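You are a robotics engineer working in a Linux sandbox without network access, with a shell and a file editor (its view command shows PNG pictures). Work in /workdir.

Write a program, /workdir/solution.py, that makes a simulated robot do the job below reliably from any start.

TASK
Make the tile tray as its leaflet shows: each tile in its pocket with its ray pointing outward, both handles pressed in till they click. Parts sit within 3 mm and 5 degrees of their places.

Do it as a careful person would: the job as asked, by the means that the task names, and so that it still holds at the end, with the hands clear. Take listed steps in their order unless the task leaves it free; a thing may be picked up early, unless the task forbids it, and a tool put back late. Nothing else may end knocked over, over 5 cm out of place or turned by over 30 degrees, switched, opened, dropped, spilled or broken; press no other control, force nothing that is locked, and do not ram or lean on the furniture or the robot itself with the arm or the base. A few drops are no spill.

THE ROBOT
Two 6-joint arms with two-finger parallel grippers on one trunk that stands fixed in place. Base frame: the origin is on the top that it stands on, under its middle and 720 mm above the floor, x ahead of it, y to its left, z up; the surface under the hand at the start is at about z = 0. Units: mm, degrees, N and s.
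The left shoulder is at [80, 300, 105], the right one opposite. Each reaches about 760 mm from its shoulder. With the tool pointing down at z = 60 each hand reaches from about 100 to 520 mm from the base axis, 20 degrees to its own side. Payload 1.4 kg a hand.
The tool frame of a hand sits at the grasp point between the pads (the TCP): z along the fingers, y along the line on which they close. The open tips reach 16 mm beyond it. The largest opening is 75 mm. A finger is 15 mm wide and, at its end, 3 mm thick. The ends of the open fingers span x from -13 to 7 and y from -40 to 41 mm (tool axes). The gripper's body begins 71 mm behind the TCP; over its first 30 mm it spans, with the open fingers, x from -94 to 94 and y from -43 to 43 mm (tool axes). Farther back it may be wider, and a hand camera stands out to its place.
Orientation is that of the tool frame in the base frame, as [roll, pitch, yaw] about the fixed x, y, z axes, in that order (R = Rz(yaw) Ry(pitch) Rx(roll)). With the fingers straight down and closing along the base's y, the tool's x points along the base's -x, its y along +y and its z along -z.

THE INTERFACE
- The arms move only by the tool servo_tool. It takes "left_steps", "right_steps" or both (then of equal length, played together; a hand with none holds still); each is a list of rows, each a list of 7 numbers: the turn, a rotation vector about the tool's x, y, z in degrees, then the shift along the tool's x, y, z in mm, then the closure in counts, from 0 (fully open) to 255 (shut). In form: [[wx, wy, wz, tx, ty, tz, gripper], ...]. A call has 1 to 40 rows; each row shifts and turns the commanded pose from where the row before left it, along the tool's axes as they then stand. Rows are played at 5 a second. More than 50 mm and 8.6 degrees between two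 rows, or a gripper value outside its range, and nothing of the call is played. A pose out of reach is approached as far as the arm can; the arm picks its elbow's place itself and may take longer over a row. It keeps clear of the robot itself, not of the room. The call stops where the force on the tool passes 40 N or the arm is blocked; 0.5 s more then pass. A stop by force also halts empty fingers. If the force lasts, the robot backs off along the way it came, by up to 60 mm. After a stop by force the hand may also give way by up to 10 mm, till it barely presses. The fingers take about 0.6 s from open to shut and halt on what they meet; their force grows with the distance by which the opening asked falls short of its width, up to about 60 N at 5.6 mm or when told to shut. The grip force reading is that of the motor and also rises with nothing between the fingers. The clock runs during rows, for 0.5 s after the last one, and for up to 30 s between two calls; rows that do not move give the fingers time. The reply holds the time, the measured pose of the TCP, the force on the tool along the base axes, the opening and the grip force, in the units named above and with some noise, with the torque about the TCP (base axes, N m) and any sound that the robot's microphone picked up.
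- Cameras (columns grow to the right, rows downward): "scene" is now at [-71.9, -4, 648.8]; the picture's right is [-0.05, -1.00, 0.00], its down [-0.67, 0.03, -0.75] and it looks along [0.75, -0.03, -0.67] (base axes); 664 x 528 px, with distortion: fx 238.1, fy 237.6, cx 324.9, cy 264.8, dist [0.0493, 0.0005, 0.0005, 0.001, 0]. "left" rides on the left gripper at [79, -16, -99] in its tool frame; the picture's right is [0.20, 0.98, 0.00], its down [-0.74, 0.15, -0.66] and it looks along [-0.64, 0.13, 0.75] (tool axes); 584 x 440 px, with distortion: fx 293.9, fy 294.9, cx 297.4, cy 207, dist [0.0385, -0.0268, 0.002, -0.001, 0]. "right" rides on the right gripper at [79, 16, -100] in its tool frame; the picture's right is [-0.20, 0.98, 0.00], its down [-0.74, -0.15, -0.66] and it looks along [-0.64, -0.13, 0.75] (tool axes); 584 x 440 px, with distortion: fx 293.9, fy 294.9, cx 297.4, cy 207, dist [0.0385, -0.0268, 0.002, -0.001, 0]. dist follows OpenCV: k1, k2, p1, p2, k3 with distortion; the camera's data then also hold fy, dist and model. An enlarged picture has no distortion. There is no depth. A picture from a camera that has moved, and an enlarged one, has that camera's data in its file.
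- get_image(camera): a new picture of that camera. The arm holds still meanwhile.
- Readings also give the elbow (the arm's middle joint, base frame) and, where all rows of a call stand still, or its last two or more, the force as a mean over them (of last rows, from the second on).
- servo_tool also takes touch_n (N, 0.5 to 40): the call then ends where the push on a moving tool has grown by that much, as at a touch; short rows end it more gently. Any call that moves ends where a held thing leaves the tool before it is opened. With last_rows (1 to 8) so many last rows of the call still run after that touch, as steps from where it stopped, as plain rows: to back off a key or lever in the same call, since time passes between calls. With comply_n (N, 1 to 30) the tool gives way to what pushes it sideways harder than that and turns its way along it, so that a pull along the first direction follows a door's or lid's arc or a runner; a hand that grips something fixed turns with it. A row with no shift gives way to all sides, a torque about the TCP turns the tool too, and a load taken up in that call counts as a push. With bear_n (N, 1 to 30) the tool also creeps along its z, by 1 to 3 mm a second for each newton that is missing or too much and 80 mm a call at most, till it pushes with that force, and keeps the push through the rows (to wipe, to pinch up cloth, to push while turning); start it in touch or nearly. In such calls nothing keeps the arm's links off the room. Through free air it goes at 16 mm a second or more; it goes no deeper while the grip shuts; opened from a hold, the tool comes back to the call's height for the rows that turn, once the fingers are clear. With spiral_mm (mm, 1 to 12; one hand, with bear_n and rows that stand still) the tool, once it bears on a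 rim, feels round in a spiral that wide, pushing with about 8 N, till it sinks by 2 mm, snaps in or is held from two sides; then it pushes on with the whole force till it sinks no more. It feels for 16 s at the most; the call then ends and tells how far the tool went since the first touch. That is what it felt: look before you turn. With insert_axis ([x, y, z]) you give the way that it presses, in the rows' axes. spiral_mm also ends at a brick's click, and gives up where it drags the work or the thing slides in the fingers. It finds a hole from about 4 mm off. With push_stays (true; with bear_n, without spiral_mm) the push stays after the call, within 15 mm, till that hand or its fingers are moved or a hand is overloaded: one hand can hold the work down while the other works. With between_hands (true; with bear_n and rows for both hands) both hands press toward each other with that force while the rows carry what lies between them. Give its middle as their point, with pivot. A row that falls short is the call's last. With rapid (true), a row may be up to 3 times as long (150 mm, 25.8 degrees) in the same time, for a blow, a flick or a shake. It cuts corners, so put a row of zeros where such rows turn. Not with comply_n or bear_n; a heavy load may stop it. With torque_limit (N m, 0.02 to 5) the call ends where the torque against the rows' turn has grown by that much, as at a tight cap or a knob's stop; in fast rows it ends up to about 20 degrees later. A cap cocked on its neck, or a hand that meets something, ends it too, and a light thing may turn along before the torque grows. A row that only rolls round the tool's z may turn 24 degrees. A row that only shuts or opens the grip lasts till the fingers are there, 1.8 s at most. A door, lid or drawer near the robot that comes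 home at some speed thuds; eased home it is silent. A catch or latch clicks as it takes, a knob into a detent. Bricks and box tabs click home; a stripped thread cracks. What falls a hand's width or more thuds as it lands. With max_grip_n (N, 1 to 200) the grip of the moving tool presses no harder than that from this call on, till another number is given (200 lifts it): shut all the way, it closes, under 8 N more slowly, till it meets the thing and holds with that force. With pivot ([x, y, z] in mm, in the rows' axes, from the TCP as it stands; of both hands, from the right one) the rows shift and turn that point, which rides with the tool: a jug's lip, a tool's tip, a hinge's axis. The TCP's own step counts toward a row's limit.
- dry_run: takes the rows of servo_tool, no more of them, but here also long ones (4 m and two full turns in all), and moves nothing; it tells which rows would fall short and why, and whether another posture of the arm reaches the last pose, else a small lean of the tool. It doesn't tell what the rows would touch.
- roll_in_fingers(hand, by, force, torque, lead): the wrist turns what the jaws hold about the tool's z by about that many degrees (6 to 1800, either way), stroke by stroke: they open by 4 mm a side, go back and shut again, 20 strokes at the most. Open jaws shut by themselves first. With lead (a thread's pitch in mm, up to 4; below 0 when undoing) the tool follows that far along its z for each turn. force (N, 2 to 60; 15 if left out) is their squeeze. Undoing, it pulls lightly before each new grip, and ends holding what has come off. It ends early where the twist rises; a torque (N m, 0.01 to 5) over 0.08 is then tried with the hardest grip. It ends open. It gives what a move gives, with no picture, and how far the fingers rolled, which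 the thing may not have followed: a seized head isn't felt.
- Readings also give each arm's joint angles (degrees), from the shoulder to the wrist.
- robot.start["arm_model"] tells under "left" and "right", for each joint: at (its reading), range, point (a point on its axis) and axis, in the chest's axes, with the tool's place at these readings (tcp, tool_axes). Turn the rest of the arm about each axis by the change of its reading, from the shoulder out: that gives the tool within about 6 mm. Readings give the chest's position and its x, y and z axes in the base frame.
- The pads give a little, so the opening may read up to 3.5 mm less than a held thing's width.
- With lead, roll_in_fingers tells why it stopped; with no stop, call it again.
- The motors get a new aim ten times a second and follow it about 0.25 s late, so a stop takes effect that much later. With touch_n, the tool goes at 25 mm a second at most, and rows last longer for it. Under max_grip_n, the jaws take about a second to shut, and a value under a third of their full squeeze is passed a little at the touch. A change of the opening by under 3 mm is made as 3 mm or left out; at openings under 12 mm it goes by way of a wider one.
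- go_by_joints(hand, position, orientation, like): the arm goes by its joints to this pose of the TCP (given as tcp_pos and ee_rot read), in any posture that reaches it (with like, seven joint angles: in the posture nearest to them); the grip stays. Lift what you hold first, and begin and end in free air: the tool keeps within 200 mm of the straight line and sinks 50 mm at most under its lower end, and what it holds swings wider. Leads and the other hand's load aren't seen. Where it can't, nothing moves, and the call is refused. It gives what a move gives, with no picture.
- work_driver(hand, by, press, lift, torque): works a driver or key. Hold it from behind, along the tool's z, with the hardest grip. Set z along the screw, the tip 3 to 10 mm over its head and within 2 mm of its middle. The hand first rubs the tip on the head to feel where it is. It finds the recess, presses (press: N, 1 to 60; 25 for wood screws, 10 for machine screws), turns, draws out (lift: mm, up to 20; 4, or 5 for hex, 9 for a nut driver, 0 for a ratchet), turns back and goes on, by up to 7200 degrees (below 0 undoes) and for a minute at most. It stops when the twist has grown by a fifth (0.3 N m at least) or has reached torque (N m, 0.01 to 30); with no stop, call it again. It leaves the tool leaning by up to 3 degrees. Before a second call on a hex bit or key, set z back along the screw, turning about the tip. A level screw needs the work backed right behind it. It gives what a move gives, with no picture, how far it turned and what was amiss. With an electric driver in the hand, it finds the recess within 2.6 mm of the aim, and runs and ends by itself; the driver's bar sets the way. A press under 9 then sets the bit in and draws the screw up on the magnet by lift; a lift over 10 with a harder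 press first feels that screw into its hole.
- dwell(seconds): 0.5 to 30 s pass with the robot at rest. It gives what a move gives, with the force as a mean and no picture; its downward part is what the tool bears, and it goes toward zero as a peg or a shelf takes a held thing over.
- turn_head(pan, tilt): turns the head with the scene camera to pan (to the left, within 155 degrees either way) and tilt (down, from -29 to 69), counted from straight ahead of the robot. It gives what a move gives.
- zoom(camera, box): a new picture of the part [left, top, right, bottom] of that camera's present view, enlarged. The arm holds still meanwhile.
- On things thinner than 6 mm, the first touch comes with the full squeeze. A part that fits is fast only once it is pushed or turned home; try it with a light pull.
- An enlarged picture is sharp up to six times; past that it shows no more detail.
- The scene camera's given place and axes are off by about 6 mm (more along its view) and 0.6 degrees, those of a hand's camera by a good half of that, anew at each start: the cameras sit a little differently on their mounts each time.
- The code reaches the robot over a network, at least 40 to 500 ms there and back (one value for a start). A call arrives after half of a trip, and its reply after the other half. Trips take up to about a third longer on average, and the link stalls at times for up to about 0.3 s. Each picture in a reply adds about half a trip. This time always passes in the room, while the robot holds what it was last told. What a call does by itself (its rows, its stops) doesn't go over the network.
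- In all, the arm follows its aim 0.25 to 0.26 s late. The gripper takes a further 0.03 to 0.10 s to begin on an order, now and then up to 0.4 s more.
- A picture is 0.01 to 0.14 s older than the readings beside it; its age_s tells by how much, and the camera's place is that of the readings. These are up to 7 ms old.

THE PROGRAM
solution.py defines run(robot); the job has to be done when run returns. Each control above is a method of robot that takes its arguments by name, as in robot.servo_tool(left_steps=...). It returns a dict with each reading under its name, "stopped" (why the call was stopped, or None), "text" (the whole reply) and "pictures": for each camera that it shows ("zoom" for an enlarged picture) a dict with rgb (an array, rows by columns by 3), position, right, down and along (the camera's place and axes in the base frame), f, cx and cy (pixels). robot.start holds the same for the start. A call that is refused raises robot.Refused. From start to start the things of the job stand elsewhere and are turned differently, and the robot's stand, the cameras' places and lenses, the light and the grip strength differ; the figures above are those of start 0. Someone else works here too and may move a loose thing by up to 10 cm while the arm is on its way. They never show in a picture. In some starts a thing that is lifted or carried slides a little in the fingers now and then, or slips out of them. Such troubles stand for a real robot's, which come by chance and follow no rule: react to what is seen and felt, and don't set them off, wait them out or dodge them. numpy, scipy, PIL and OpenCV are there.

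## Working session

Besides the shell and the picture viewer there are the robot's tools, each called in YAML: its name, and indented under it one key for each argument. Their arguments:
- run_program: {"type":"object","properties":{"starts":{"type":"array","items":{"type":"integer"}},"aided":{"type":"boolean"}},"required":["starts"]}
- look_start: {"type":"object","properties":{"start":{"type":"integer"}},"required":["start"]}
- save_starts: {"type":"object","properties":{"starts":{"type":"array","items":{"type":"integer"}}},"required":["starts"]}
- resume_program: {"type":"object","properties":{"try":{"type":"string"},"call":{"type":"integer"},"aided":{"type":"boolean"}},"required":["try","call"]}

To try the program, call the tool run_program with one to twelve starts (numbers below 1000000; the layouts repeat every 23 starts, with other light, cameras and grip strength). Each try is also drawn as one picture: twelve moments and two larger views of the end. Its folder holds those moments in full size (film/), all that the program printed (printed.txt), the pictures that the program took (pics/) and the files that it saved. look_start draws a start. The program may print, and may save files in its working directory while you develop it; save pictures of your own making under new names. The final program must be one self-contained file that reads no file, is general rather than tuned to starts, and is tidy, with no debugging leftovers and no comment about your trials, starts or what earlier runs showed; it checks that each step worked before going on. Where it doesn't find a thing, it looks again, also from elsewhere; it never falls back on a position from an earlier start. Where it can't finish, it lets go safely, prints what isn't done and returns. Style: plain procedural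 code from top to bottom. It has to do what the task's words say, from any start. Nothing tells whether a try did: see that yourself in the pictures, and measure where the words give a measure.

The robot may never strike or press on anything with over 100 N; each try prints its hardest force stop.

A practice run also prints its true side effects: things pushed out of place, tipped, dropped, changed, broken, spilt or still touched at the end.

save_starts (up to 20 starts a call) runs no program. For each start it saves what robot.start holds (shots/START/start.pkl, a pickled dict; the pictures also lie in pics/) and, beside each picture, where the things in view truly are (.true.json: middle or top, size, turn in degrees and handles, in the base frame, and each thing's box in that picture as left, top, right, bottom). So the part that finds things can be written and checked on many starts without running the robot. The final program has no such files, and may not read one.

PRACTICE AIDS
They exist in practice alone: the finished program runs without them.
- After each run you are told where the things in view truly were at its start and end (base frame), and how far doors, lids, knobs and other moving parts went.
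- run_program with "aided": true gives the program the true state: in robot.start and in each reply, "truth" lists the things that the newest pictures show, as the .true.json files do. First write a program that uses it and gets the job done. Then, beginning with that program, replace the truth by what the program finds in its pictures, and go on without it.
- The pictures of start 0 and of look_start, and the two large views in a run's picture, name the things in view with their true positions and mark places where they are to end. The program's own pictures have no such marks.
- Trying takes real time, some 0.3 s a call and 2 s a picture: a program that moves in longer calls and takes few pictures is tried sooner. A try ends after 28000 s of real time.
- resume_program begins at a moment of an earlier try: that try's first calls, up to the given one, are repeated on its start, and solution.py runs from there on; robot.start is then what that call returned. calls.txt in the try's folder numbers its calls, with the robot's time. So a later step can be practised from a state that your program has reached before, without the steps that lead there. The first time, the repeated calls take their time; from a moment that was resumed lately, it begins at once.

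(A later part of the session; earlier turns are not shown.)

```bash
cd /workdir/dev; cat p7_find.py p8_grasp.py
```

```text
def symmetries(name):
    """The turns that leave a part looking the same."""
    return [turn(z=angle) for angle in range(0, 360, 180 if name in HANDLES else 360 if kind_of(name) else 90)]


def turned_like(name, pose, like):
    return min((pose @ same for same in symmetries(name)), key=lambda pose: norm(gap_to(pose, like)[3:]))


def grounded(name, pose):
    """A part's pose set down on what lies under it, which takes out small errors in height."""
    points, boxes = apply(pose, part_points(name)), obstacles([name])
    touch = next((dz for dz in np.arange(8, -9, -0.5) if clearance(points + (0, 0, dz), boxes) < 0.2), 8)
    return pose if touch == 8 or over_tray(pose[:3, 3]) else shift(z=touch) @ pose


def fallen(name, pose):
    """A part's pose lowered from the air onto what lies under it."""
    points, boxes = apply(pose, part_points(name)), obstacles([name])
    return shift(z=-next(dz for dz in range(1000) if clearance(points - (0, 0, dz), boxes) < 1)) @ pose


def enter_parts(views, known=(), least=0.0):
    """Put the loose parts that views show on the map, if they match that well. Returns their names."""
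    tiles, handles = find_parts(views, known)
    taken = placed | {arm['holds'][0] for arm in arms.values() if arm['holds']}
    found = {name: pose for name, (quality, pose) in tiles.items() if quality > least and name not in taken}
    for quality, pose in handles:
        free = [name for name in HANDLES if name not in found and name not in taken]
        apart = {name: norm(posts_middle(pose) - posts_middle(parts[name])) for name in HANDLES if name in parts}
        if free and quality > least and all(apart[name] > 30 for name in placed & set(HANDLES)):
            found[min(free, key=lambda name: apart.get(name, 30))] = pose
    for name, pose in found.items():
        parts[name] = grounded(name, pose)
    return list(found)


def map_table():
    """Map the room and the parts with the head camera, from other angles if the tray does not show."""
    for aside in (0, 12, -12, 24):
        views = head_views(aside)
        if map_room(views):
            enter_parts(views)
            return
    raise RuntimeError('the tray was not found')


def glance(hand, point, radius=130):
    """Bring the map up to date around a point. Returns the names of the parts seen there."""
    known = held_boxes(hand, 3) + loose_boxes(set(parts) - placed, 2)
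    return enter_parts([look(hand, point, radius)], known, 1.4)


def look_from_above(point, distance, roll=0):
    """Point the nearer hand, wide open, at a place. Returns which hand it is, or None if it cannot get there."""
    hand = 'left' if point[1] > -30 else 'right'
    use(hand)
    arms[hand]['opening'] = WIDEST
    pose = vantage(hand, point, roll, distance)
    return hand if pose is not None and travel(hand, pose) else None


def look_on_tray(name, roll):
    """Look for a part that has fallen on the tray, where it does not stand out from the tiles."""
    level = room['tray'] @ shift(z=11)
    hand = look_from_above(level[:3, 3], 110, roll)
    if not hand:
        return
    view = look(hand, level[:3, 3], 160)
    view['hidden'] |= cover(view, map(corners, loose_boxes(POCKETS, 4)))
    if name in POCKETS:
        points = apply(level, [(x, y, 0) for x in range(-90, 91, 30) for y in range(-120, 121, 30)])
        tiles = [find_tile(view, kind_of(name), point, 16, (8, 8, 8, 8, 8, 10)) for point in points]
        found = [(tile[0], tile[2]) for tile in tiles if tile and tile[1] == name]
    else:
        bar, _ = find_shape([view], 'is wood', level[2, 3], [(0, 0, 58, 16, -1), (0, 0, 48, 6, 2.5)], range(0, 180, 6))
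        found = find_handles([view], [bar @ turn(x=angle) for angle in HANDLE_ROLLS], loose_boxes())
    quality, pose = max(found, key=lambda part: part[0], default=(0, None))
    if quality > 1.3:
        parts[name] = pose


def search(name):
    """Look for a part around where it was, then with the head, on the tray and all over the table. Returns whether it is found."""
    near = parts.pop(name)[:3, 3] if name in parts else room['tray'][:3, 3]
    right, left = room['table edges']
    points = sorted((np.array([x, y, 10.0]) for y in np.linspace(right + 130, left - 130, 7) for x in (240, 440)),
                    key=lambda point: norm(point - near))
    for roll in (0, 50):
        for k, point in enumerate([near, *points]):
            hand = look_from_above(point, 140, roll)
            if hand:
                glance(hand, point, 400)
            if k == 0 and name not in parts:
                enter_parts(head_views(roll / 5))
            if k == 0 and name not in parts:
                look_on_tray(name, roll)
            if name in parts:
                return True
    return False


def see_tile(view, name, guess):
    """The pose of a tile that a view shows near a guess, or None. One that seems about level is taken as level."""
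    kind, boxes = kind_of(name), loose_boxes([name]) + [tray_box(room['tray'])]
    found = find_tile(view, kind, guess[:3, 3], 20, (10, 10, 10, 10, 10, 10), boxes, [guess @ ray_turn(name)])
    if not found or found[1] != name:
        return None
    pose = found[2]
    if tilt_of(pose) < 5 and not over_tray(pose[:3, 3]):
        level = shift(*pose[:3, 3]) @ turn(z=yaw_of(pose)) @ ray_turn(name)
        quality, level = fit_tile(view, kind, [level], (3, 3, 3, 0.3, 0.3, 3), boxes, (1.5, 1, 0.7, 0.5))
        pose = level @ inv(ray_turn(name)) if quality else pose
    return turned_like(name, pose, guess)


def see_handle(view, name, guess):
    """The pose of a handle that a view shows near a guess, or None."""
    boxes = loose_boxes([name])
    images = [features(view, 'colour'), features(view, 'brass')]
    guesses = [guess, slide(view, images, HANDLE, guess, 12, boxes), *handle_guesses(view, guess[:3, 3], 25, boxes)[:6]]
    for _, pose in find_handles([view], guesses, boxes):
        if norm(posts_middle(pose) - posts_middle(guess)) < 35:
            return turned_like(name, pose, guess)


def examine(hand, name):
    """Put a part on the map from a close view. Returns its pose as seen, or None."""
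    if name in POCKETS:
        seen = see_tile(look(hand, parts[name][:3, 3], 55), name, parts[name])
    else:
        seen = see_handle(look(hand, apply(parts[name], (0, 0, -12)), 70), name, parts[name])
    if seen is not None:
        parts[name] = grounded(name, seen)
    return seen


def inspect(name, roll):
    """Look closely at a part and its neighbours. Returns whether it is still there."""
    hand = look_from_above(parts[name][:3, 3], 60, roll)
    if hand:
        glance(hand, parts[name][:3, 3])
    return bool(hand) and examine(hand, name) is not None


def tip_grasps(frame, depth, alongs, tilts, cost=0.0):
    """Grasps, as (cost, tool pose), from above a frame: closing along its y, tilted about that line and set off along
    its x, with the fingertips reaching so deep below it."""
    grasps = []
    for along in alongs:
        for tilt in tilts:
            T = shift(along) @ turn(y=180 - tilt) @ shift(-1.5, 0, -16)
            grasps.append((cost + (tilt / 12) ** 2 + abs(along - alongs[0]) / 8,
                           frame @ shift(z=-depth - apply(T, finger_rings(0))[..., 2].min()) @ T))
    return sorted(grasps, key=lambda grasp: grasp[0])


def tile_grasps(alongs, tilts):
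    return [grasp for k in range(4) for grasp in tip_grasps(turn(z=90 * k), 6.5, alongs, tilts)]


STEEP, ANY_TILT = (0, 10, -10, 20, -20), (0, 10, -10, 20, -20, 30, -30, 40, 50)
TO_POCKET = tile_grasps((0, 8, -8), STEEP)
TILE_ASIDE = tile_grasps((0, 8, -8, 15, -15), ANY_TILT)
TO_HAND_OVER = tip_grasps(turn(x=90), 3.5, (15,), (0, 10, -10))
TO_HOLES = tip_grasps(np.eye(4), 5.5, (-8, 0, -18), STEEP)
HANDLE_ASIDE = [grasp for side in (0, 180) for grasp in
                tip_grasps(turn(x=90) @ turn(z=side), 3.5, (0, -12, 12), ANY_TILT)
                + [g for x in (-POST_X, POST_X) for g in
                   tip_grasps(shift(x, 0, -19) @ turn(x=90) @ turn(z=90 + side), 3, (-2,), ANY_TILT, 4)]]
HANDLE_OVER = tip_grasps(turn(x=180), 3.5, (0,), ANY_TILT, 1) + tip_grasps(np.eye(4), 4, (0, -15, 15), ANY_TILT, 1)
HAND_OVER = shift(340, -30, 100) @ turn(-48, -20, 0)
TAKE_OVER = tip_grasps(np.eye(4), 5.5, (-20,), (0,))[0][1]
failures = []


def homes(name):
    """The poses in the tray's frame at which a part may end; a handle goes to the free side."""
    if name in POCKETS:
        return [shift(*np.multiply(POCKETS[name], PITCH), TILE_PROUD)]
    sides = [shift(0, y, 27) for y in (98, -98)]
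    taken = [parts[handle][:3, 3] for handle in placed & set(HANDLES) - {name}]
    return [side for side in sides if all(norm((room['tray'] @ side)[:3, 3] - point) > 60 for point in taken)]


def near_home(name):
    """Whether a part is mapped within a few mm and degrees of a place where it may end."""
    return any(abs(gap_to(room['tray'] @ home @ same, parts[name])).max() < 8 for home in homes(name) for same in symmetries(name))


def above(T, height):
    """A tool pose raised by so much, square to the line on which the fingers close."""
    up = np.array([0, 0, 1.0]) - T[2, 1] * T[:3, 1]
    return shift(*up / norm(up) * height) @ T


def reach_cost(hand, T):
    """How near a pose is to the end of the arm's range, and to poses at which this part's tries have failed."""
    least = min(margin(hand, T), margin(hand, above(T, 30)) + 3)
    failed = sum((abs(gap_to(was, T)) < (25, 25, 25, 35, 35, 35)).all() for was in failures)
    return max(16 - least, 0) ** 2 / 50 + 5 * failed if least > 4 else np.inf


def take_cost(name, T):
    """How tight it is for the open hand at a pose, and the best opening."""
    openings = (70, 60, 54) if name in POCKETS else (40, 28, 20)
    boxes = obstacles([name])
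    wide = apply(above(T, 30), hand_points(WIDEST))
    clear = [clearance(np.vstack([apply(T, hand_points(opening)), wide]), boxes, 2.5) for opening in openings]
    return min((max(6 - room_left, 0) ** 2 / 3 + 1.5 * k ** 2 if room_left > -4 else np.inf, opening)
               for k, (room_left, opening) in enumerate(zip(clear, openings)))


def leave_cost(hand, name, T):
    """What it costs to bring a hand with a part to a pose; a finger between two tiles counts extra."""
    cost = reach_cost(hand, T)
    if cost < np.inf:
        points, boxes = hand_points(50 if name in POCKETS else 20), obstacles([name])
        if clearance(apply(T, points[points[:, 2] < 0]), boxes) < 5:
            return np.inf
        cost += 2 * (clearance(apply(T, [(1.5, y, 13) for y in (-31, 31)]), loose_boxes([name]) or boxes[:1]) < 1)
    return cost


def cheapest(hand, name, pose, grasps, goals, limit):
    """The best plan under a cost limit for one hand to take a part from a pose to one of the goals (cost, pose)."""
    best = None
    for start in (pose @ same for same in symmetries(name)):
        for cost, grasp in grasps:
            T = start @ grasp
            if cost >= limit or T[2, 2] > -0.5 or abs(T[2, 1]) > 0.72:
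                continue
            cost += reach_cost(hand, T)
            tight, opening = take_cost(name, T) if cost < limit else (np.inf, 0)
            for extra, goal in goals:
                if cost + tight + extra < limit:
                    total = cost + tight + extra + leave_cost(hand, name, goal @ grasp)
                    if total < limit:
                        best, limit = dict(cost=total, hand=hand, start=start, grasp=grasp, opening=opening, goal=goal), total
    return best


def direct_plan(name, pose, limit):
    """The best plan under a cost limit that gets a part from a pose to the tray without setting it down."""
    goals = [(0, room['tray'] @ home) for home in homes(name)]
    plan = cheapest('left', name, pose, TO_POCKET if name in POCKETS else TO_HOLES, goals, limit)
    if plan or name in POCKETS:
        return plan and dict(plan, purpose='fit')
    plan = cheapest('right', name, pose, TO_HAND_OVER, [(0, HAND_OVER)], limit)
    return plan and dict(plan, purpose='hand over')


def free_spot(name):
    """A free place on the table that both hands reach."""
    radius, boxes = 52 if name in POCKETS else 72, obstacles([name])[1:]
    grid = [np.array([x, y, 0.0]) for x in range(220, 400, 15) for y in range(-135, 136, 15)]
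    return min(grid, key=lambda spot: 5 * max(radius - clearance(spot[None] + (0, 0, 5), boxes), 0)
               + max(norm(spot - shoulder(hand)) for hand in SIDES))


def aside_goals(name, spot):
    """Poses, with their costs, in which to leave a part at a spot so that it can go to the tray from there."""
    lying = shift(z=10) if name in POCKETS else shift(0, 12, 6) @ turn(x=-90)
    goals = []
    for yaw in range(0, 360, 20):
        pose = shift(*spot) @ turn(z=yaw) @ lying
        onward = direct_plan(name, pose, 4)
        goals.append((onward['cost'] if onward else 12, pose))
    return sorted(goals, key=lambda goal: goal[0])


def tipping(goals):
    """Leaning poses from which a handle that is let go falls over into lying ones."""
    return [(cost, shift(z=lift) @ goal @ turn(x=roll)) for cost, goal in goals for lift, roll in ((9, -40), (22, 40))]


def make_plan(name):
    """How to move a part on: straight to the tray if that goes well, else by way of a free spot. None if no hand gets at it."""
    best = direct_plan(name, parts[name], 40)
    if best is None or best['cost'] > 7:
        goals = aside_goals(name, free_spot(name))
        ways = [(TILE_ASIDE, goals)] if name in POCKETS else [(HANDLE_ASIDE, goals), (HANDLE_OVER, tipping(goals))]
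        for hand in SIDES:
            for grasps, goals in ways:
                plan = cheapest(hand, name, parts[name], grasps, goals, best['cost'] - 6 if best else 60)
                best = dict(plan, purpose='set aside', cost=plan['cost'] + 6) if plan else best
    return best
```

```bash
cd /workdir/dev; cat p9_work.py; cat dbg.py dbg2.py lg.py t_in.py mkset.py
```

```text
def holding(hand):
    """Whether the fingers stand as wide as the part that they should hold."""
    low, high = (42, 50) if arms[hand]['holds'][0] in POCKETS else (4, 14.5)
    return low < finger_gap(hand) < high


def grip(hand, name, pose, grasp):
    """Shut the fingers on a part at a pose; the pads square it up to the grasp. Returns whether they hold it."""
    off = gap_to(inv(grasp), inv(tool(hand)) @ pose)
    arms[hand]['holds'] = name, nudge(inv(grasp), off * (1, 0, 1, 0, 1, 0))
    set_grip(hand, 0)
    return holding(hand)


def let_go(hand, opening):
    """Open the fingers and draw them away upwards."""
    name, in_hand = arms[hand]['holds']
    parts[name], arms[hand]['holds'] = tool(hand) @ in_hand, None
    set_grip(hand, opening)
    glide(hand, above(tool(hand), 12), pace=4, learn=0)
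    glide(hand, above(tool(hand), 30))


def move_in(hand, T):
    """Take the open fingers the last way to a grasp. Returns whether nothing held them back."""
    for _ in range(3):
        if not glide(hand, T, pace=4):
            return False
        short = apply(inv(tool(hand)), T[:3, 3])[2]
        if short < 1.3:
            break
    return short < 4


def take(name, plan):
    """Grip a part as planned, after a last look at it. Returns whether the hand holds it."""
    hand, planned = plan['hand'], plan['start'] @ plan['grasp']
    use(hand)
    parts[name], arms[hand]['opening'] = plan['start'], WIDEST
    if not (travel(hand, above(planned, 45)) and glide(hand, above(planned, 30))):
        return False
    seen = examine(hand, name)
    if seen is None:
        return False
    T, tight = seen @ plan['grasp'], take_cost(name, parts[name] @ plan['grasp'])[0]
    if (abs(gap_to(planned, T)) > 14).any() or margin(hand, T) < 1 or tight > plan['cost'] + 6:
        return False
    plan['goal'] = shift(z=seen[2, 3] - parts[name][2, 3]) @ plan['goal']
    arms[hand]['opening'] = plan['opening']
    settle(hand, above(T, 12), 1.5 if tight < 1 else 0.7)
    if not move_in(hand, T):
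        failures.append(T)
        glide(hand, above(T, 45))
        return False
    if not grip(hand, name, seen, plan['grasp']):
        failures.append(T)
        let_go(hand, plan['opening'])
        return False
    del parts[name]
    return True


def lift(hand):
    """Raise what a hand has gripped. Returns whether it still holds it."""
    T = pose_at(hand, arms[hand]['goal'])
    return glide(hand, above(T, 20), above(T, 45)) and holding(hand)


def set_aside(hand, goal):
    """Put the held part down at a pose, or beside it if that place is no longer free."""
    name, in_hand = arms[hand]['holds']
    if not travel(hand, above(goal @ inv(in_hand), 45)):
        return
    spot = free_spot(name)
    glance(hand, spot)
    T = shift(*free_spot(name) - spot) @ goal @ inv(in_hand)
    if holding(hand) and travel(hand, above(T, 14)) and glide(hand, shift(z=-1) @ T, pace=4, learn=0):
        let_go(hand, 62 if name in POCKETS else 28)
        parts[name] = grounded(name, parts[name])


def unload(hand):
    """Leave a hand empty. What it holds is put down at a free spot, else right below it; what has slipped out is noted there."""
    for _ in range(3):
        if arms[hand]['holds'] and holding(hand):
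            name, in_hand = arms[hand]['holds']
            use(hand)
            goals = aside_goals(name, free_spot(name))
            goals += tipping(goals) if name in HANDLES else []
            set_aside(hand, min(goals, key=lambda goal: goal[0] + leave_cost(hand, name, goal[1] @ inv(in_hand)))[1])
    if arms[hand]['holds']:
        name, in_hand = arms[hand]['holds']
        below = fallen(name, tool(hand) @ in_hand)
        if holding(hand):
            glide(hand, below @ inv(in_hand), pace=4, learn=0)
            let_go(hand, WIDEST)
        parts[name], arms[hand]['holds'] = below, None


def see_tray(hand, point, radius):
    """A view around a point and the tray's pose in it, which is None if it does not show."""
    view = look(hand, point, radius)
    boxes = loose_boxes(grow=2.5) + held_boxes('left', 2.5) + hand_boxes(other(hand), tool(other(hand)))
    seen, share = fit_tray(view, room['tray'], boxes)
    if share < 0.6:
        seen, share = fit_tray(view, find_tray(view, room['tray'], boxes)[0], boxes)
    return view, seen if share > 0.55 else None


def line_up(home, measure, height):
    """Bring the part in the left hand exactly above its home, by so much. Returns the tool's pose for the home, or None."""
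    for tolerance in (0, 0.6, 0.7, 0.8, 1.0, 1.2):
        tray = measure() if holding('left') else None
        if tray is None:
            return None
        T = tray @ home @ inv(arms['left']['holds'][1])
        off = gap_to(shift(z=height) @ tray @ home, tool('left') @ arms['left']['holds'][1])
        if norm(off[:2]) < tolerance and norm(off[3:]) < 1.4 * tolerance and abs(off[2]) < 2:
            return T
        if margin('left', T) < 1 or not settle('left', shift(z=height) @ T, 0.55):
            return None


def carry_over(home, height):
    return travel('left', shift(z=height) @ room['tray'] @ home @ inv(arms['left']['holds'][1]))


def tile_in_hand(view, name, guess):
    """The pose of a held tile in the tool's frame, from a view in that frame, or None."""
    kind, guess, spread = kind_of(name), guess @ ray_turn(name), (4, 1, 4, 0.7, 6, 1)
    quality, pose = fit_tile(view, kind, [guess], spread)
    if quality < 1.7:
        slid = [slide(view, tile_images(view, kind), TILES[kind], nudge(guess, np.array([0, 0, 0, 0, pitch, 0])), 12)
                for pitch in (0, -10, 10, -20, 20)]
        quality, pose = fit_tile(view, kind, [guess, *slid], spread)
    return pose @ inv(ray_turn(name)) if quality else None


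def measure_tile():
    """Find out how the tile sits in the left hand. Returns the tray's pose as that hand sees it, or None."""
    name, in_hand = arms['left']['holds']
    view = look('left', apply(tool('left'), in_hand[:3, 3]), 45)
    in_hand = tile_in_hand(dict(view, pose=inv(tool('left')) @ view['pose']), name, in_hand)
    if in_hand is not None:
        arms['left']['holds'] = name, in_hand
        return see_tray('left', room['tray'][:3, 3], 150)[1]


def tile_in_place(name):
    """Whether the left hand, from where it is, sees a tile lying in its pocket. What it sees goes on the map."""
    home = room['tray'] @ homes(name)[0]
    _, tray = see_tray('left', home[:3, 3], 110)
    if tray is None:
        return False
    view = look('left', home[:3, 3], 50)
    seen = see_tile(dict(view, pose=room['tray'] @ inv(tray) @ view['pose']), name, home)
    if seen is None:
        return False
    parts[name], off = seen, gap_to(home, seen)
    return norm(off[:2]) < 3 and abs(off[2]) < 3 and norm(off[3:5]) < 3.2 and abs(off[5]) < 3.5


def lay_tile(name):
    """Lay the tile that the left hand holds into its pocket, a little off the square outer walls. Returns whether it is in."""
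    home = shift(*np.multiply(POCKETS[name], -0.6)) @ homes(name)[0]
    T = line_up(home, measure_tile, 8) if carry_over(home, 24) else None
    failures.append(room['tray'] @ home @ inv(arms['left']['holds'][1]))
    if T is None or not glide('left', shift(z=1) @ T, pace=4, learn=0):
        return False
    let_go('left', 50.5)
    return tile_in_place(name)


def best_handle(views, guess, reach, spread, boxes):
    """The pose and quality of a held handle in views, starting from a guess and from where each view would shift it."""
    guesses = [guess] + [slide(view, [features(view, 'colour'), features(view, 'brass')], HANDLE, guess, reach, boxes) for view in views]
    fits = [fit_handle(views, guess, (5, 4, 3, 2), spread, boxes)[0] for guess in guesses]
    return max((fit_handle(views, pose, (2, 1.5, 1, 0.7, 0.5), spread, boxes) for pose in fits), key=lambda found: found[1])


def refit_handle(hand, views):
    """Find out from views how the handle sits in a hand. Returns whether they show it."""
    name, in_hand = arms[hand]['holds']
    views = [dict(view, pose=inv(tool(hand)) @ view['pose']) for view in views]
    seen, quality = best_handle(views, in_hand, 12, (5, 0.8, 5, 1, 6, 1), hand_boxes(hand, np.eye(4)))
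    if quality > 1.1:
        arms[hand]['holds'] = name, seen
    return quality > 1.1


def offer_handle():
    """Hold out the handle in the right hand. Returns its pose as the left hand sees it from two sides, or None."""
    if not (travel('right', HAND_OVER @ inv(arms['right']['holds'][1])) and holding('right')):
        return None
    refit_handle('right', [look('right', posts_middle(HAND_OVER), 65)])
    in_hand = arms['right']['holds'][1]
    pose, views, arms['left']['opening'] = tool('right') @ in_hand, [], WIDEST
    stand_by('left')
    for aside in (-45, 65):
        if not travel('left', pose @ shift(y=aside) @ TAKE_OVER @ shift(z=-95)):
            return None
        views.append(look('left', posts_middle(pose), 80))
    for reach in (21, 3):
        pose, quality = best_handle(views, pose, reach, (10, 10, 10, 3, 3, 3), hand_boxes('right', pose @ inv(in_hand)))
    return pose if quality > 1.1 and holding('right') else None


def hand_over(name):
    """Pass a handle from the right hand to the left one. Returns whether the left one holds it."""
    pose = offer_handle()
    if pose is None:
        return False
    T = pose @ TAKE_OVER
    away, arms['left']['opening'] = -T[:3, 2], 34
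    taken = (glide('left', shift(*away * 60) @ T, pace=20) and settle('left', shift(*away * 18) @ T, 1.5, away * 14)
             and move_in('left', T) and grip('left', name, pose, TAKE_OVER))
    giver = 'right' if taken else 'left'
    arms[giver]['holds'] = None
    set_grip(giver, 30)
    glide(giver, tool(giver) @ shift(z=-20), tool(giver) @ shift(z=-55), pace=8)
    return taken and holding('left')


def watch(point):
    """Turn the right hand's camera on a point from the side, from as high as it reaches. Returns whether it got there."""
    arms['right']['opening'] = WIDEST
    points, boxes = swept_points('right'), in_the_way('right')
    for _, far, slope in sorted((far / 12 - slope, far, slope) for far in range(380, 640, 20) for slope in range(14, 33, 3)):
        T = shift(*point) @ turn(z=82) @ turn(y=slope) @ shift(-far) @ turn(y=124) @ turn(x=-7) @ shift(-79, -16, 100)
        if margin('right', T) > 8 and clearance(apply(T, points), boxes) > 22:
            return travel('right', T)
    return False


def measure_handle():
    """Find out how the handle sits in the left hand, with the right one watching from the side. Returns the tray's pose
    as the left hand sees it, or None."""
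    pose = tool('left') @ arms['left']['holds'][1]
    close = look('left', posts_middle(pose), 60)
    _, tray = see_tray('left', room['tray'][:3, 3], 150)
    side, side_tray = see_tray('right', apply(pose, (0, 0, -30)), 85)
    if tray is not None and side_tray is not None:
        if refit_handle('left', [close, dict(side, pose=tray @ inv(side_tray) @ side['pose'])]):
            return tray


def press_handle(name):
    """Put the handle that the left hand holds into its holes and press it home. Returns whether it is in."""
    in_hand = arms['left']['holds'][1]
    home = min((home @ same for home in homes(name) for same in symmetries(name)),
               key=lambda home: leave_cost('left', name, room['tray'] @ home @ inv(in_hand)) - home[1, 3] / 200)
    stand_by('right')
    if not (carry_over(home, 26) and watch((room['tray'] @ home)[:3, 3])):
        return False
    for _ in range(7):
        T = line_up(home, measure_handle, 11)
        if T is None:
            return False
        link['heard'] = ''
        if glide('left', shift(z=1) @ T, pace=4, learn=0) and tool('left')[2, 3] < T[2, 3] + 5 and press(T):
            let_go('left', 34)
            return True
        if not glide('left', shift(z=18) @ T, pace=5, learn=0):
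            return False
    return False


def press(T):
    """Push the left hand ever harder down on a pose, then ease off. Returns whether it clicked."""
    for depth in range(4, 64, 4):
        if clicked() or link['reply']['left_wrist_force'][2] > 35 or not glide('left', shift(z=-depth) @ T, pace=4, learn=0):
            break
    glide('left', tool('left'), pace=6, learn=0)
    return clicked()


def clicked():
    return 'snap' in link['heard'] or 'click' in link['heard']


def carry_out(name, plan):
    """Move a part on as planned. Returns whether it is then in its place.

    A handle that already stands in its holes is only pressed: if it has clicked before, lifting it would lift the tray."""
    standing = name in HANDLES and near_home(name) and plan['purpose'] == 'fit'
    if not take(name, plan):
        return False
    if standing:
        link['heard'] = ''
        press(tool('left'))
        let_go('left', 34)
        return clicked() or near_home(name)
    if not lift(plan['hand']):
        return False
    if plan['purpose'] == 'set aside':
        set_aside(plan['hand'], plan['goal'])
        return False
    if name in POCKETS:
        return lay_tile(name)
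    return (plan['purpose'] == 'fit' or hand_over(name)) and press_handle(name)


def fit_part(name):
    """Get one part into its place, starting over where something goes amiss. Returns whether it is there."""
    failures.clear()
    for roll in (0, 0, 40, -40, 20, -20, 70, -70, 0, 40):
        if name not in parts or not inspect(name, roll):
            if not search(name):
                return False
        elif name in POCKETS and near_home(name) and tile_in_place(name):
            return True
        else:
            plan = make_plan(name)
            if plan and carry_out(name, plan):
                return True
            for hand in SIDES:
                unload(hand)
    return False


def fit_parts(names):
    """Fit parts whose order is free; one that fails gets a second turn after the others. Returns whether all are in."""
    for name in [*names, *names]:
        if name not in placed and fit_part(name):
            placed.add(name)
    return placed.issuperset(names)


def tiles_still_in():
    """Look the tray over and refit the tiles that are not in their pockets. Returns whether they all are."""
    look_from_above(room['tray'][:3, 3], 100)
    placed.difference_update([name for name in POCKETS if not tile_in_place(name)])
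    return fit_parts(POCKETS)


def run(robot):
    connect(robot)
    try:
        map_table()
        for hand in SIDES:
            calibrate(hand)
        middle, edge, corner = ([name for name in POCKETS if kind_of(name) == kind] for kind in range(3))
        if fit_parts(middle) and fit_parts(edge) and fit_parts(corner) and tiles_still_in() and fit_parts(HANDLES):
            tiles_still_in()
    except (RuntimeError, robot.Refused) as trouble:
        print('Stopped:', trouble)
        for hand in SIDES:
            restate(hand)
    for hand in SIDES:
        unload(hand)
    for hand in SIDES:
        park(hand)
    missing = [name for name in (*POCKETS, *HANDLES) if name not in placed]
    print('Not in place: ' + ', '.join(missing) if missing else 'The tray is finished.')


# ---------------------------------------------------------------- dev only
import pickle, time, traceback, copy
np.set_printoptions(precision=1, suppress=True, linewidth=200)
LOG, TRUTH, CLOCK = [], {}, [0.0, 0]


def note_truth(reply):
    things = reply.get('truth') or []
    if isinstance(things, dict):
        things = things.get('things', [])
    for t in things:
        if 'handle' in t['name']:
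            old = [h for h in TRUTH.get('handles', []) if h.get('call') == CLOCK[1] or norm(np.subtract(h['centre'], t['centre'])) > 25]
            TRUTH['handles'] = (old + [dict(t, call=CLOCK[1])])[-4:]
        else:
            TRUTH[t['name']] = dict(t, call=CLOCK[1])


class Spy:
    def __init__(self, robot):
        self.robot, self.start, self.Refused = robot, robot.start, robot.Refused
        note_truth(robot.start)

    def __getattr__(self, name):
        def call(**kw):
            if CLOCK[1] >= 1100:
                raise OverflowError('call cap')
            try:
                reply = getattr(self.robot, name)(**kw)
            except self.Refused as e:
                dbg('REFUSED', name, e)
                raise
            CLOCK[1] += 1
            CLOCK[0] = reply.get('time', CLOCK[0])
            note_truth(reply)
            LOG.append(dict(n=CLOCK[1], call=name, kw=kw, reply={k: v for k, v in reply.items() if k != 'pictures'}))
            if reply.get('stopped'):
                dbg('STOPPED', reply['stopped'])
            text = reply.get('text', '')
            for line in text.splitlines():
                if name != 'dry_run' and any(w in line.lower() for w in ('heard', 'out of reach')):
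                    dbg('TEXT', line[:200])
            return reply
        return call


def dbg(*a):
    print(f'[{CLOCK[1]} {CLOCK[0]:.0f}s]', *a)


def vs_truth(name, pose):
    """estimate - truth: dx dy dz dyaw dtilt"""
    if name in POCKETS:
        t = TRUTH.get(name + ' tile')
        if not t:
            return None
        return np.r_[apply(pose, (0, 0, -5)) - t['centre'], (yaw_of(pose) - t['yaw'] - 90 + 180) % 360 - 180, tilt_of(pose) - t['tilt']]
    c = apply(pose, (0, 0, -15))
    t = min(TRUTH.get('handles', []), key=lambda t: norm(c - t['centre']) + 0.02 * (CLOCK[1] - t['call']), default=None)
    if t:
        return np.r_[c - t['centre'], (yaw_of(pose) - t['yaw'] - 90 + 90) % 180 - 90, tilt_of(pose) - t['tilt']]


def keep(view, **extra):
    v = {k: view[k] for k in ('pose', 'dist', 'f', 'c', 'hand', 'joints', 'gap', 'camera') if k in view}
    v['jpg'] = cv2.imencode('.jpg', view['rgb'].astype(np.uint8)[:, :, ::-1], [1, 97])[1]
    v['hid'] = cv2.imencode('.png', view['hidden'])[1]
    LOG.append(dict(n=CLOCK[1], view=v, truth=copy.deepcopy(TRUTH), state=state(), **extra))


def state():
    return copy.deepcopy(dict(arms=arms, room=room, parts=parts, placed=placed))


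def spy_on(name, after=None, before=None):
    inner = globals()[name]

    def outer(*a, **kw):
        if before:
            before(*a, **kw)
        result = inner(*a, **kw)
        if after:
            after(result, *a, **kw)
        return result
    globals()[name] = outer


spy_on('look', lambda view, *a, **kw: keep(view))
spy_on('head_views', lambda views, aside: [keep(v) for v in views])
_run = run


def run(robot):
    t0 = time.process_time()
    try:
        _run(Spy(robot))
    except Exception:
        traceback.print_exc()
        print(traceback.format_exc()[-1200:])
    dbg('end; cpu', round(time.process_time() - t0))
    LOG.append(dict(n=CLOCK[1], state=state(), truth=TRUTH))
    pickle.dump(LOG, open('log.pkl', 'wb'))
    print(' ' * 3000)


def short(T):
    return f'{T[:3, 3]} yaw {yaw_of(T):.0f} tilt {tilt_of(T):.0f}'


OFFSET = np.zeros(5)


def rel(name, pose):
    v = vs_truth(name, pose)
    if v is None:
        return None
    v[:2] -= room['tray'][:2, 3] - TRUTH['tray frame']['centre'][:2]
    return v


def truth_home(name):
    t = TRUTH.get(name + ' tile')
    return np.subtract(t['centre'], np.r_[np.add(TRUTH['tray frame']['centre'][:2], np.multiply(POCKETS[name], PITCH)), 24.4]), (t['yaw'] + 270) % 360 - 180, t['tilt']


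spy_on('map_table', lambda r: dbg('survey', len(parts), 'missing', [n for n in (*POCKETS, *HANDLES) if n not in parts]))
spy_on('calibrate', lambda r, hand: dbg('cal', hand, arms[hand]['error'], arms[hand]['seat'][:3, 3]))
spy_on('search', lambda r, name: dbg('SEARCH done', r), lambda name: dbg('SEARCH', name, parts.get(name, np.eye(4))[:3, 3]))
spy_on('look_on_tray', lambda r, name, roll: dbg('ON TRAY', name in parts))
spy_on('restate', before=lambda hand: dbg('RESTATE', hand))
spy_on('examine', lambda r, hand, name: dbg('  examine', hand, name, None if r is None else rel(name, r)))
spy_on('make_plan', lambda p, name: dbg('plan', name, short(parts[name]), p and (p['hand'], p['purpose'], round(float(p['cost']), 1), p['opening'], p['grasp'][:3, 3], round(180 - tilt_of(p['start'] @ p['grasp'])))))
spy_on('take', lambda r, name, plan: r or dbg('TAKE FAILED', name, finger_gap(plan['hand'])))
spy_on('lift', lambda r, hand: r or dbg('LIFT FAILED', finger_gap(hand)))
spy_on('grip', lambda r, hand, name, pose, grasp: dbg('  grip', r, finger_gap(hand), gap_to(inv(grasp), inv(tool(hand)) @ pose)))
spy_on('line_up', lambda r, home, *a: dbg('  line_up', r is not None))
spy_on('let_go', before=lambda hand, opening: dbg('  let go; lag', gap_to(pose_at(hand, arms[hand]['goal']), tool(hand))))
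spy_on('tile_in_place', lambda r, name: dbg('IN PLACE' if r else 'NOT IN PLACE', name, gap_to(room['tray'] @ homes(name)[0], parts[name]), 'truth', truth_home(name)))
_held = {}
spy_on('measure_tile', lambda r: dbg('  measure', None if r is None else gap_to(room['tray'], r), 'slid', gap_to(_held['h'], arms['left']['holds'][1]),
                                     'off', None if r is None else gap_to(r @ homes(arms['left']['holds'][0])[0], tool('left') @ arms['left']['holds'][1]), 'true', truth_home(arms['left']['holds'][0])[0]),
       lambda: _held.update(h=arms['left']['holds'][1]))


def handle_truth():
    return [(t['centre'], t['yaw'], t['tilt']) for t in TRUTH['handles'] if CLOCK[1] - t['call'] < 3]


spy_on('measure_handle', lambda r: dbg('  measure', None if r is None else gap_to(room['tray'], r), 'slid', gap_to(_held['h'], arms['left']['holds'][1]),
                                       'at', None if r is None else gap_to(np.eye(4), inv(r) @ tool('left') @ arms['left']['holds'][1] @ shift(z=-15)), 'true', handle_truth()[-2:], TRUTH['tray frame']['centre']),
       lambda: _held.update(h=arms['left']['holds'][1]))
spy_on('hand_over', lambda r, name: dbg('  hand_over', r))
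spy_on('unload', before=lambda hand: arms[hand]['holds'] and dbg('UNLOAD', hand, arms[hand]['holds'][0], finger_gap(hand)))
spy_on('move_in', lambda r, hand, T: r or dbg('  move_in failed', gap_to(T, tool(hand))))
spy_on('press', lambda r, T: dbg('PRESS', r, gap_to(T, tool('left')), [e['reply'].get('left_wrist_force') for e in LOG if 'reply' in e][-2], handle_truth()))
spy_on('offer_handle', lambda r: dbg('  offer', None if r is None else gap_to(tool('right') @ arms['right']['holds'][1], r)))
_q = []
spy_on('best_handle', lambda r, views, guess, *a: dbg('    best_handle', len(views), round(float(r[1]), 2), gap_to(guess, r[0])))
import time,pickle,sys,glob,json,copy
for f in sorted(glob.glob('/workdir/dev/p[0-9]_*.py')): exec(open(f).read())
from mont import mont
np.set_printoptions(precision=2,suppress=True,linewidth=200)
def load(run): return pickle.load(open(f'/workdir/runs/{run}/log.pkl','rb'))
def unview(e):
    v=dict(e['view']);v['rgb']=cv2.imdecode(v.pop('jpg'),1)[:,:,::-1].astype(np.float32);v['hidden']=cv2.imdecode(v.pop('hid'),0);return v
def restore(L,e):
    st=copy.deepcopy(e['state'])
    for k,d in (('arms',arms),('room',room),('parts',parts),('placed',placed)):
        d.clear();d.update(st.get(k,{}))
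    link['reply']=[x for x in L if 'reply' in x and x['n']<=e['n'] and 'left_tcp_pos' in x['reply']][-1]['reply']
def at(L,n):
    e=[x for x in L if 'view' in x and x['n']<=n][-1];restore(L,e);return unview(e)
def img(v): return np.clip(v['rgb'],0,255).astype(np.uint8)[:,:,::-1].copy()
def draw(v,model,pose,boxes=(),im=None,col=(0,255,0)):
    if im is None: im=img(v)
    p,uv,n,ch=silhouette(v,model,pose,boxes)
    for a in uv: cv2.circle(im,tuple((a*16).astype(int)),14,col,-1,cv2.LINE_AA,4)
    return im
def calls(L,a,b):
    for x in L:
        if 'reply' in x and a<=x['n']<=b:
            r=x['reply'];k=x['kw'];h='left' if 'left_steps' in k or k.get('camera')=='left' else 'right'
            print(x['n'],x['call'],h,len(k.get(h+'_steps',[])),r.get('time'),r.get(h+'_tcp_pos'),r.get(h+'_ee_rot'),r.get(h+'_wrist_force'),r.get(h+'_finger_gap'),r.get('stopped'),{a:b for a,b in k.items() if 'steps' not in a and a not in('camera','box')})
import sys,re; sys.path.insert(0,'/workdir/dev')
exec(open('/workdir/dev/lg.py').read())
def marks(run,pat):
    out=[]
    for l in open(f'/workdir/runs/{run}/printed.txt'):
        m=re.match(r'\[(\d+) \d+s\]\s+'+pat,l)
        if m: out.append((int(m.group(1)),)+m.groups()[1:])
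    return out
def use_(e):
    st=copy.deepcopy(e['state'])
    for k,d in (('arms',arms),('room',room),('parts',parts),('placed',placed)):
        d.clear();d.update(st.get(k,{}))
    link['reply']=e['reply']
    return unview(e)
def load_set(what): return [s for s in pickle.load(open('/workdir/dev/set.pkl','rb')) if s['what']==what]
# collect tile views (in tray, in hand, loose) from runs into small pickles
exec(open('/workdir/dev/t_in.py').read())
import os
S=pickle.load(open('/workdir/dev/set.pkl','rb')) if os.path.exists('/workdir/dev/set.pkl') else []
for run in sys.argv[1:]:
    L=load(run)
    def ent(n):
        e=[x for x in L if 'view' in x and x['n']<=n][-1]
        return dict(e,reply=[x for x in L if 'reply' in x and x['n']<=e['n'] and 'left_tcp_pos' in x['reply']][-1]['reply'],
                    now=[x for x in L if 'reply' in x and x['n']<=e['n'] and 'truth' in x['reply']][-1]['reply']['truth'])
    for n,ok,name in marks(run,r'(NOT )?IN PLACE (\w+)'): S.append(dict(run=run,n=n,what='placed',name=name,a=ent(n-1),b=ent(n)))
    for n,res in []:
        if res=='None' and [x for x in L if 'view' in x and x['n']==n-1]==[]: S.append(dict(run=run,n=n,what='held',a=ent(n),b=None))
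        else: S.append(dict(run=run,n=n,what='held',a=ent(n-1),b=ent(n)))
    for n,hand,name in []: S.append(dict(run=run,n=n,what='loose',name=name,hand=hand,a=ent(n)))
pickle.dump(S,open('/workdir/dev/set.pkl','wb'))
print(len(S))
```

```bash
cd /workdir; ls runs | tail -20; ls runs/019_start9 | head; cat /tmp/h.py; cat dev/mont.py
```

```text
018_start0
018_start1
018_start2
018_start3
018_start4
018_start5
019_start10
019_start11
019_start4
019_start5
019_start6
019_start7
019_start8
019_start9
020_start10
020_start11
020_start2
020_start6
020_start8
020_start9
calls.txt
film
film.png
log.pkl
pics
printed.txt
solution.py
exec(open('/workdir/dev/t_in.py').read())
def old_fit(view, pose, boxes=()):
    pair = view, [features(view, 'dark')]
    guesses = [pose] + [slide(*pair, TRAY, shift(z=dz) @ pose, 7.5, boxes) for dz in (0, -3, 3)]
    fits = [fit([pair], TRAY, guess, (2, 1.5, 1, 0.7), (3, 3, 3, 0.6, 0.6, 0.6), lambda _: boxes) for guess in guesses]
    return max(fits, key=lambda found: found[1])
import re
for run in sys.argv[1:]:
    L=load(run)
    for n,_ in marks(run,r'measure (\S+).* at ')[:14]:
        out=[n]
        for k,o in ((n-1,'right'),(n,'left')):
            v=at(L,k)
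            extra=held_boxes('left', 2.5)+hand_boxes(o,tool(o))
            a,sa=old_fit(v,room['tray'],loose_boxes(grow=2.5)+extra)
            for name in placed&set(POCKETS): parts[name]=room['tray']@pocket(name)
            b,sb=fit_tray(v,room['tray'],placed&set(POCKETS),loose_boxes(grow=2.5)+extra)
            out+=[round(sa,2),gap_to(room['tray'],a).round(1),round(sb,2),gap_to(room['tray'],b).round(1),'|']
        print(*out)
#!/usr/bin/env python3
import sys,cv2,numpy as np,os
def mont(ims,cols,out='/workdir/pics/m.png',labels=None,scale=1):
    h=max(i.shape[0] for i in ims);w=max(i.shape[1] for i in ims)
    rows=(len(ims)+cols-1)//cols
    M=np.zeros((rows*h,cols*w,3),np.uint8)
    for k,i in enumerate(ims):
        y,x=k//cols*h,k%cols*w
        M[y:y+i.shape[0],x:x+i.shape[1]]=i
    if scale!=1:M=cv2.resize(M,None,fx=scale,fy=scale,interpolation=cv2.INTER_AREA)
    if labels:
        for k,l in enumerate(labels):
            y,x=int(k//cols*h*scale),int(k%cols*w*scale)
            cv2.putText(M,str(l),(x+3,y+14),0,.45,(0,0,0),3);cv2.putText(M,str(l),(x+3,y+14),0,.45,(0,255,255),1)
    cv2.imwrite(out,M)
if __name__=='__main__':
    cols=int(sys.argv[1]);scale=float(sys.argv[2]);fs=sys.argv[3:]
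    mont([cv2.imread(f) for f in fs],cols,labels=[os.path.basename(f)[:-4] for f in fs],scale=scale)
```

```bash
cd /workdir; grep -v "^ *$" runs/019_start9/printed.txt | cut -c1-220 | head -70
```

```text
[8 16s] survey 11 missing []
[25 56s] cal left [ -0.7  -0.    0.7  -3.4   2.6  -0.4 -33.9 -11.7   5.8  -0.    0.3  -0.2] [-2.   3.3  2. ]
[39 77s] cal right [  0.3  -0.5   1.3   1.1   0.2   2.  -13.8  -6.8   1.2  -0.4  -0.5  -0.1] [-0.2  3.1 -3.3]
[43 84s]   examine left yellow [ 0.1  3.9  1.2 90.7 -0.2]
[43 84s] plan yellow [470.1 478.   17.1] yaw 44 tilt 13 ('left', 'fit', 2.8, 70, array([-4.1,  0. , 10.9]), 14)
[46 89s]   examine left yellow [ 0.2  1.   1.  90.4 -0.4]
[52 100s]   grip True 46.7 [-0.   0.1 -0.7  0.  -0.  -0.2]
[56 106s]   measure [-0.9 -0.4  0.3 -0.  -0.2 -0.1] slid [ 0.7  0.3 -0.6  0.  -0.  -0.3] off [ 3.1 -1.2 25.  -0.3  0.4 -0. ] true [ 2.  -1.  25.6]
[59 108s]   measure [-1.2 -0.2  0.1  0.  -0.2 -0.1] slid [-0.1 -0.1  0.5 -0.1 -0.  -0. ] off [ 0.4 -0.4  9.2 -0.2 -0.2  0.1] true [ 0.  -1.   9.6]
[59 108s]   line_up True
[60 110s]   let go; lag [-0.6  0.3  1.1 -0.   0.   0. ]
[65 114s] IN PLACE yellow [-0.2  0.1  0.   0.1  0.5 -0.3] truth (array([ 0. ,  0. , -0.4]), -90.0, 0)
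[68 117s]   examine left blue [-2.2  1.6  0.  -0.   0. ]
[68 117s] plan blue [369.8 349.6  20. ] yaw -119 tilt 0 ('left', 'fit', 2.9, 70, array([0. , 1.5, 9.5]), 0)
[71 122s]   examine left blue [-1.5  0.3 -0.5 -0.3  0. ]
[76 131s]   grip True 47.2 [ 0.9 -1.1 -0.6  0.1 -0.1 -0.4]
[80 137s]   measure [-1.6 -1.   0.5  0.1 -0.1 -0.2] slid [ 0.3  0.2 -1.  -0.2  0.5 -0.5] off [ 3.4  1.6 24.4 -0.4  0.5  0.8] true [ 4.   1.  24.6]
[90 153s]   measure [-1.9 -1.2  0.2  0.2 -0.1 -0.3] slid [ 0.3 -0.  -0.1 -0.3  0.1 -0.1] off [-0.7 -1.   9.  -0.3  0.2  0.4] true [ 0.  -1.   9.6]
[93 156s]   measure [-1.9 -1.   0.   0.2 -0.1 -0.3] slid [-0.3 -0.1  0.4 -0.3 -0.1 -0.1] off [-0.8  0.4  7.4 -0.1  0.3  0.3] true [-1.   0.   7.6]
[93 156s]   line_up True
[94 157s]   let go; lag [ 0.4  0.3  1.9  0.   0.3 -0.2]
[99 161s] IN PLACE blue [ 0.2 -0.5  0.1 -0.3 -0.3 -0.1] truth (array([ 1. ,  0. , -0.4]), 0.0, 0)
[103 167s]   examine right orange [-3.   1.5 -1.1  0.   0.2]
[103 167s] plan orange [ 375.  -382.5   19.9] yaw -69 tilt 0 ('right', 'set aside', 6.0, 70, array([1.5, 0. , 9.5]), 0)
[106 173s]   examine right orange [-2.6  3.1 -1.9 -0.   0.1]
[110 180s]   grip True 47.1 [-0.6  0.5 -1.9 -0.1 -0.3 -0.4]
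[115 189s]   let go; lag [-0.9  0.4  2.5  0.2  0.   0.3]
[121 196s]   examine right orange [-2.5 -1.5  0.5  1.   0.1]
[121 196s] plan orange [219.5 -45.5  10. ] yaw 0 tilt 0 ('left', 'fit', 0.0, 70, array([1.5, 0. , 9.5]), 0)
[125 205s]   examine left orange [-2.6 -1.   1.6  0.4  0.1]
[130 214s]   grip True 47.1 [-0.1  0.8  0.8  0.1  0.1  0. ]
[134 218s]   measure [-1.3  1.4 -0.  -0.   0.1  0. ] slid [ 0.6  0.5 -0.5  0.1  0.9  0.1] off [ 3.1 -1.1 26.2  0.2  1.  -0.1] true [ 3.  -1.  26.6]
[139 224s]   measure [-2.1  0.1 -0.   0.  -0.  -0.3] slid [-0.2 -0.1 -0.2  0.1  0.3 -0.1] off [1.3 0.8 7.  0.1 0.4 0.4] true [2.  1.  6.6]
[144 230s]   measure [-2.2  0.1  0.1 -0.  -0.  -0.3] slid [ 0.5 -0.2 -0.2 -0.   0.1  0. ] off [-0.1  0.3  8.   0.1  0.1 -0. ] true [0.  0.  7.6]
[151 240s]   measure [-2.2 -0.2 -0.1 -0.  -0.  -0.4] slid [-0.3 -0.1  0.1 -0.   0.   0. ] off [ 0.9  0.5  7.6 -0.  -0.  -0.1] true [1.  1.  7.6]
[151 240s]   line_up True
[152 242s]   let go; lag [-0.2  0.4  1.1 -0.   0.1 -0.2]
[157 246s] IN PLACE orange [-0.1 -0.4  0.5  0.2  1.  -0.3] truth (array([ 0. , -1. , -0.4]), 0.0, 0)
[161 250s]   examine right green [-2.3  4.1 -0.8  0.9  0.1]
[161 250s] plan green [ 453.7 -243.9   20.2] yaw 104 tilt 0 ('right', 'set aside', 6.0, 70, array([1.5, 0. , 9.5]), 0)
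[164 257s]   examine right green [-1.6  3.9 -0.4  0.7  0.2]
[169 265s]   grip True 47.1 [-0.8  0.6  0.  -0.2  0.3 -0.2]
[174 275s]   let go; lag [-0.5  0.9  1.3  0.3 -0.3 -0.2]
[180 282s]   examine right green [-2.2 -1.1 -0.1  1.   0. ]
[180 282s] plan green [217.8 -45.1   9.9] yaw 0 tilt 0 ('left', 'fit', 0.0, 70, array([-0. , -1.5,  9.5]), 0)
[184 291s]   examine left green [0.6 0.4 2.4 0.5 0. ]
[188 298s]   grip True 47.1 [-0.3 -0.3 -1.  -0.1 -0.2 -0.4]
[192 303s]   measure [-0.4  2.7 -0.2  0.   0.1 -0.1] slid [-0.7  0.  -1.1 -0.2  0.1 -0.2] off [-1.5 -3.1 24.5  0.3 -0.3  0.9] true [-1.  -3.  24.6]
[195 305s]   measure [-1.2  1.4  0.   0.1  0.  -0.4] slid [-0.1  0.3 -0.7 -0.1 -3.7  0.1] off [ 0.5  0.3  9.3 -4.4 -0.1  0.3] true [1.  0.  8.6]
[200 311s]   measure [-1.3  1.6  0.1  0.1  0.1 -0.4] slid [ 4.  -0.8 -2.   0.1 -1.2  0.4] off [-0.6  3.2 10.4 -1.1  0.1 -0.3] true [ 0.  -1.   7.6]
[203 313s]   measure [-1.4  1.4  0.3  0.1  0.1 -0.4] slid [-4.2  0.6  1.3  0.3  5.8 -0.5] off [ 0.8 -4.3  7.2  5.5  0.1  0.8] true [ 1.  -4.   6.6]
[207 317s]   measure [-1.2  1.5 -0.1  0.1  0.1 -0.4] slid [ 0.5  0.1  0.5 -0.2 -0.4  0. ] off [-0.5 -0.2  6.6 -0.5  0.3 -0.2] true [ 0.  -1.   5.6]
[207 317s]   line_up True
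[208 319s]   let go; lag [-0.7  0.5  3.  -0.1 -0.2 -0.3]
[213 323s] IN PLACE green [ 0.1  0.5  0.8 -1.   0.3 -0.6] truth (array([ 0. , -1. , -0.4]), -1.0, 0)
[217 329s]   examine right pink [-3.5  2.5 -2.1  0.1  0.1]
[217 329s] plan pink [ 305.5 -240.5   19.9] yaw -86 tilt 0 ('right', 'set aside', 6.0, 70, array([1.5, 0. , 9.5]), 0)
[220 337s]   examine right pink [-3.4  2.9 -3.3  0.   0.1]
[223 342s]   grip True 47.1 [ 0.4 -0.2  0.8 -0.   0.1 -0.3]
[228 351s]   let go; lag [-1.3 -0.1  3.5 -0.  -0.1  0.3]
[234 357s]   examine right pink [-2.1 -1.1  0.3  0.5  0.1]
[234 357s] plan pink [218.9 -46.1   9.8] yaw 1 tilt 0 ('left', 'fit', 0.0, 70, array([-0. , -1.5,  9.5]), 0)
[238 367s]   examine left pink [ 0.2  0.8  2.7 -0.1  0. ]
[242 374s]   grip True 47.1 [ 0.  -0.6 -2.3  0.2 -0.3 -0.2]
[246 378s]   measure [ 0.4  2.   0.8 -0.2 -0.  -0.1] slid [-0.9 -0.  -2.6  0.3 -1.2 -0.4] off [ 0.1 -2.5 25.7 -0.7  0.2  0.4] true [ 0.  -3.  25.6]
[250 382s]   measure [-0.8  0.8  0.7 -0.2 -0.  -0.3] slid [-0.1  0.5 -0.2  0.1 -0.1 -0. ] off [ 1.3  1.7  8.2 -0.4  0.   0.3] true [1.  1.  7.6]
[254 386s]   measure [-1.1  1.1  0.5 -0.2 -0.1 -0.3] slid [ 0.5 -0.4  0.5  0.1 -0.   0.1] off [-0.3  0.9  7.7 -0.   0.  -0.1] true [0.  0.  7.6]
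[254 386s]   line_up True
[255 388s]   let go; lag [-0.6  1.   3.7  0.1  0.   0. ]
[260 392s] IN PLACE pink [ 0.2  1.1  0.9 -0.2  0.3 -0.5] truth (array([ 0. ,  0. , -0.4]), -1.0, 0)
```

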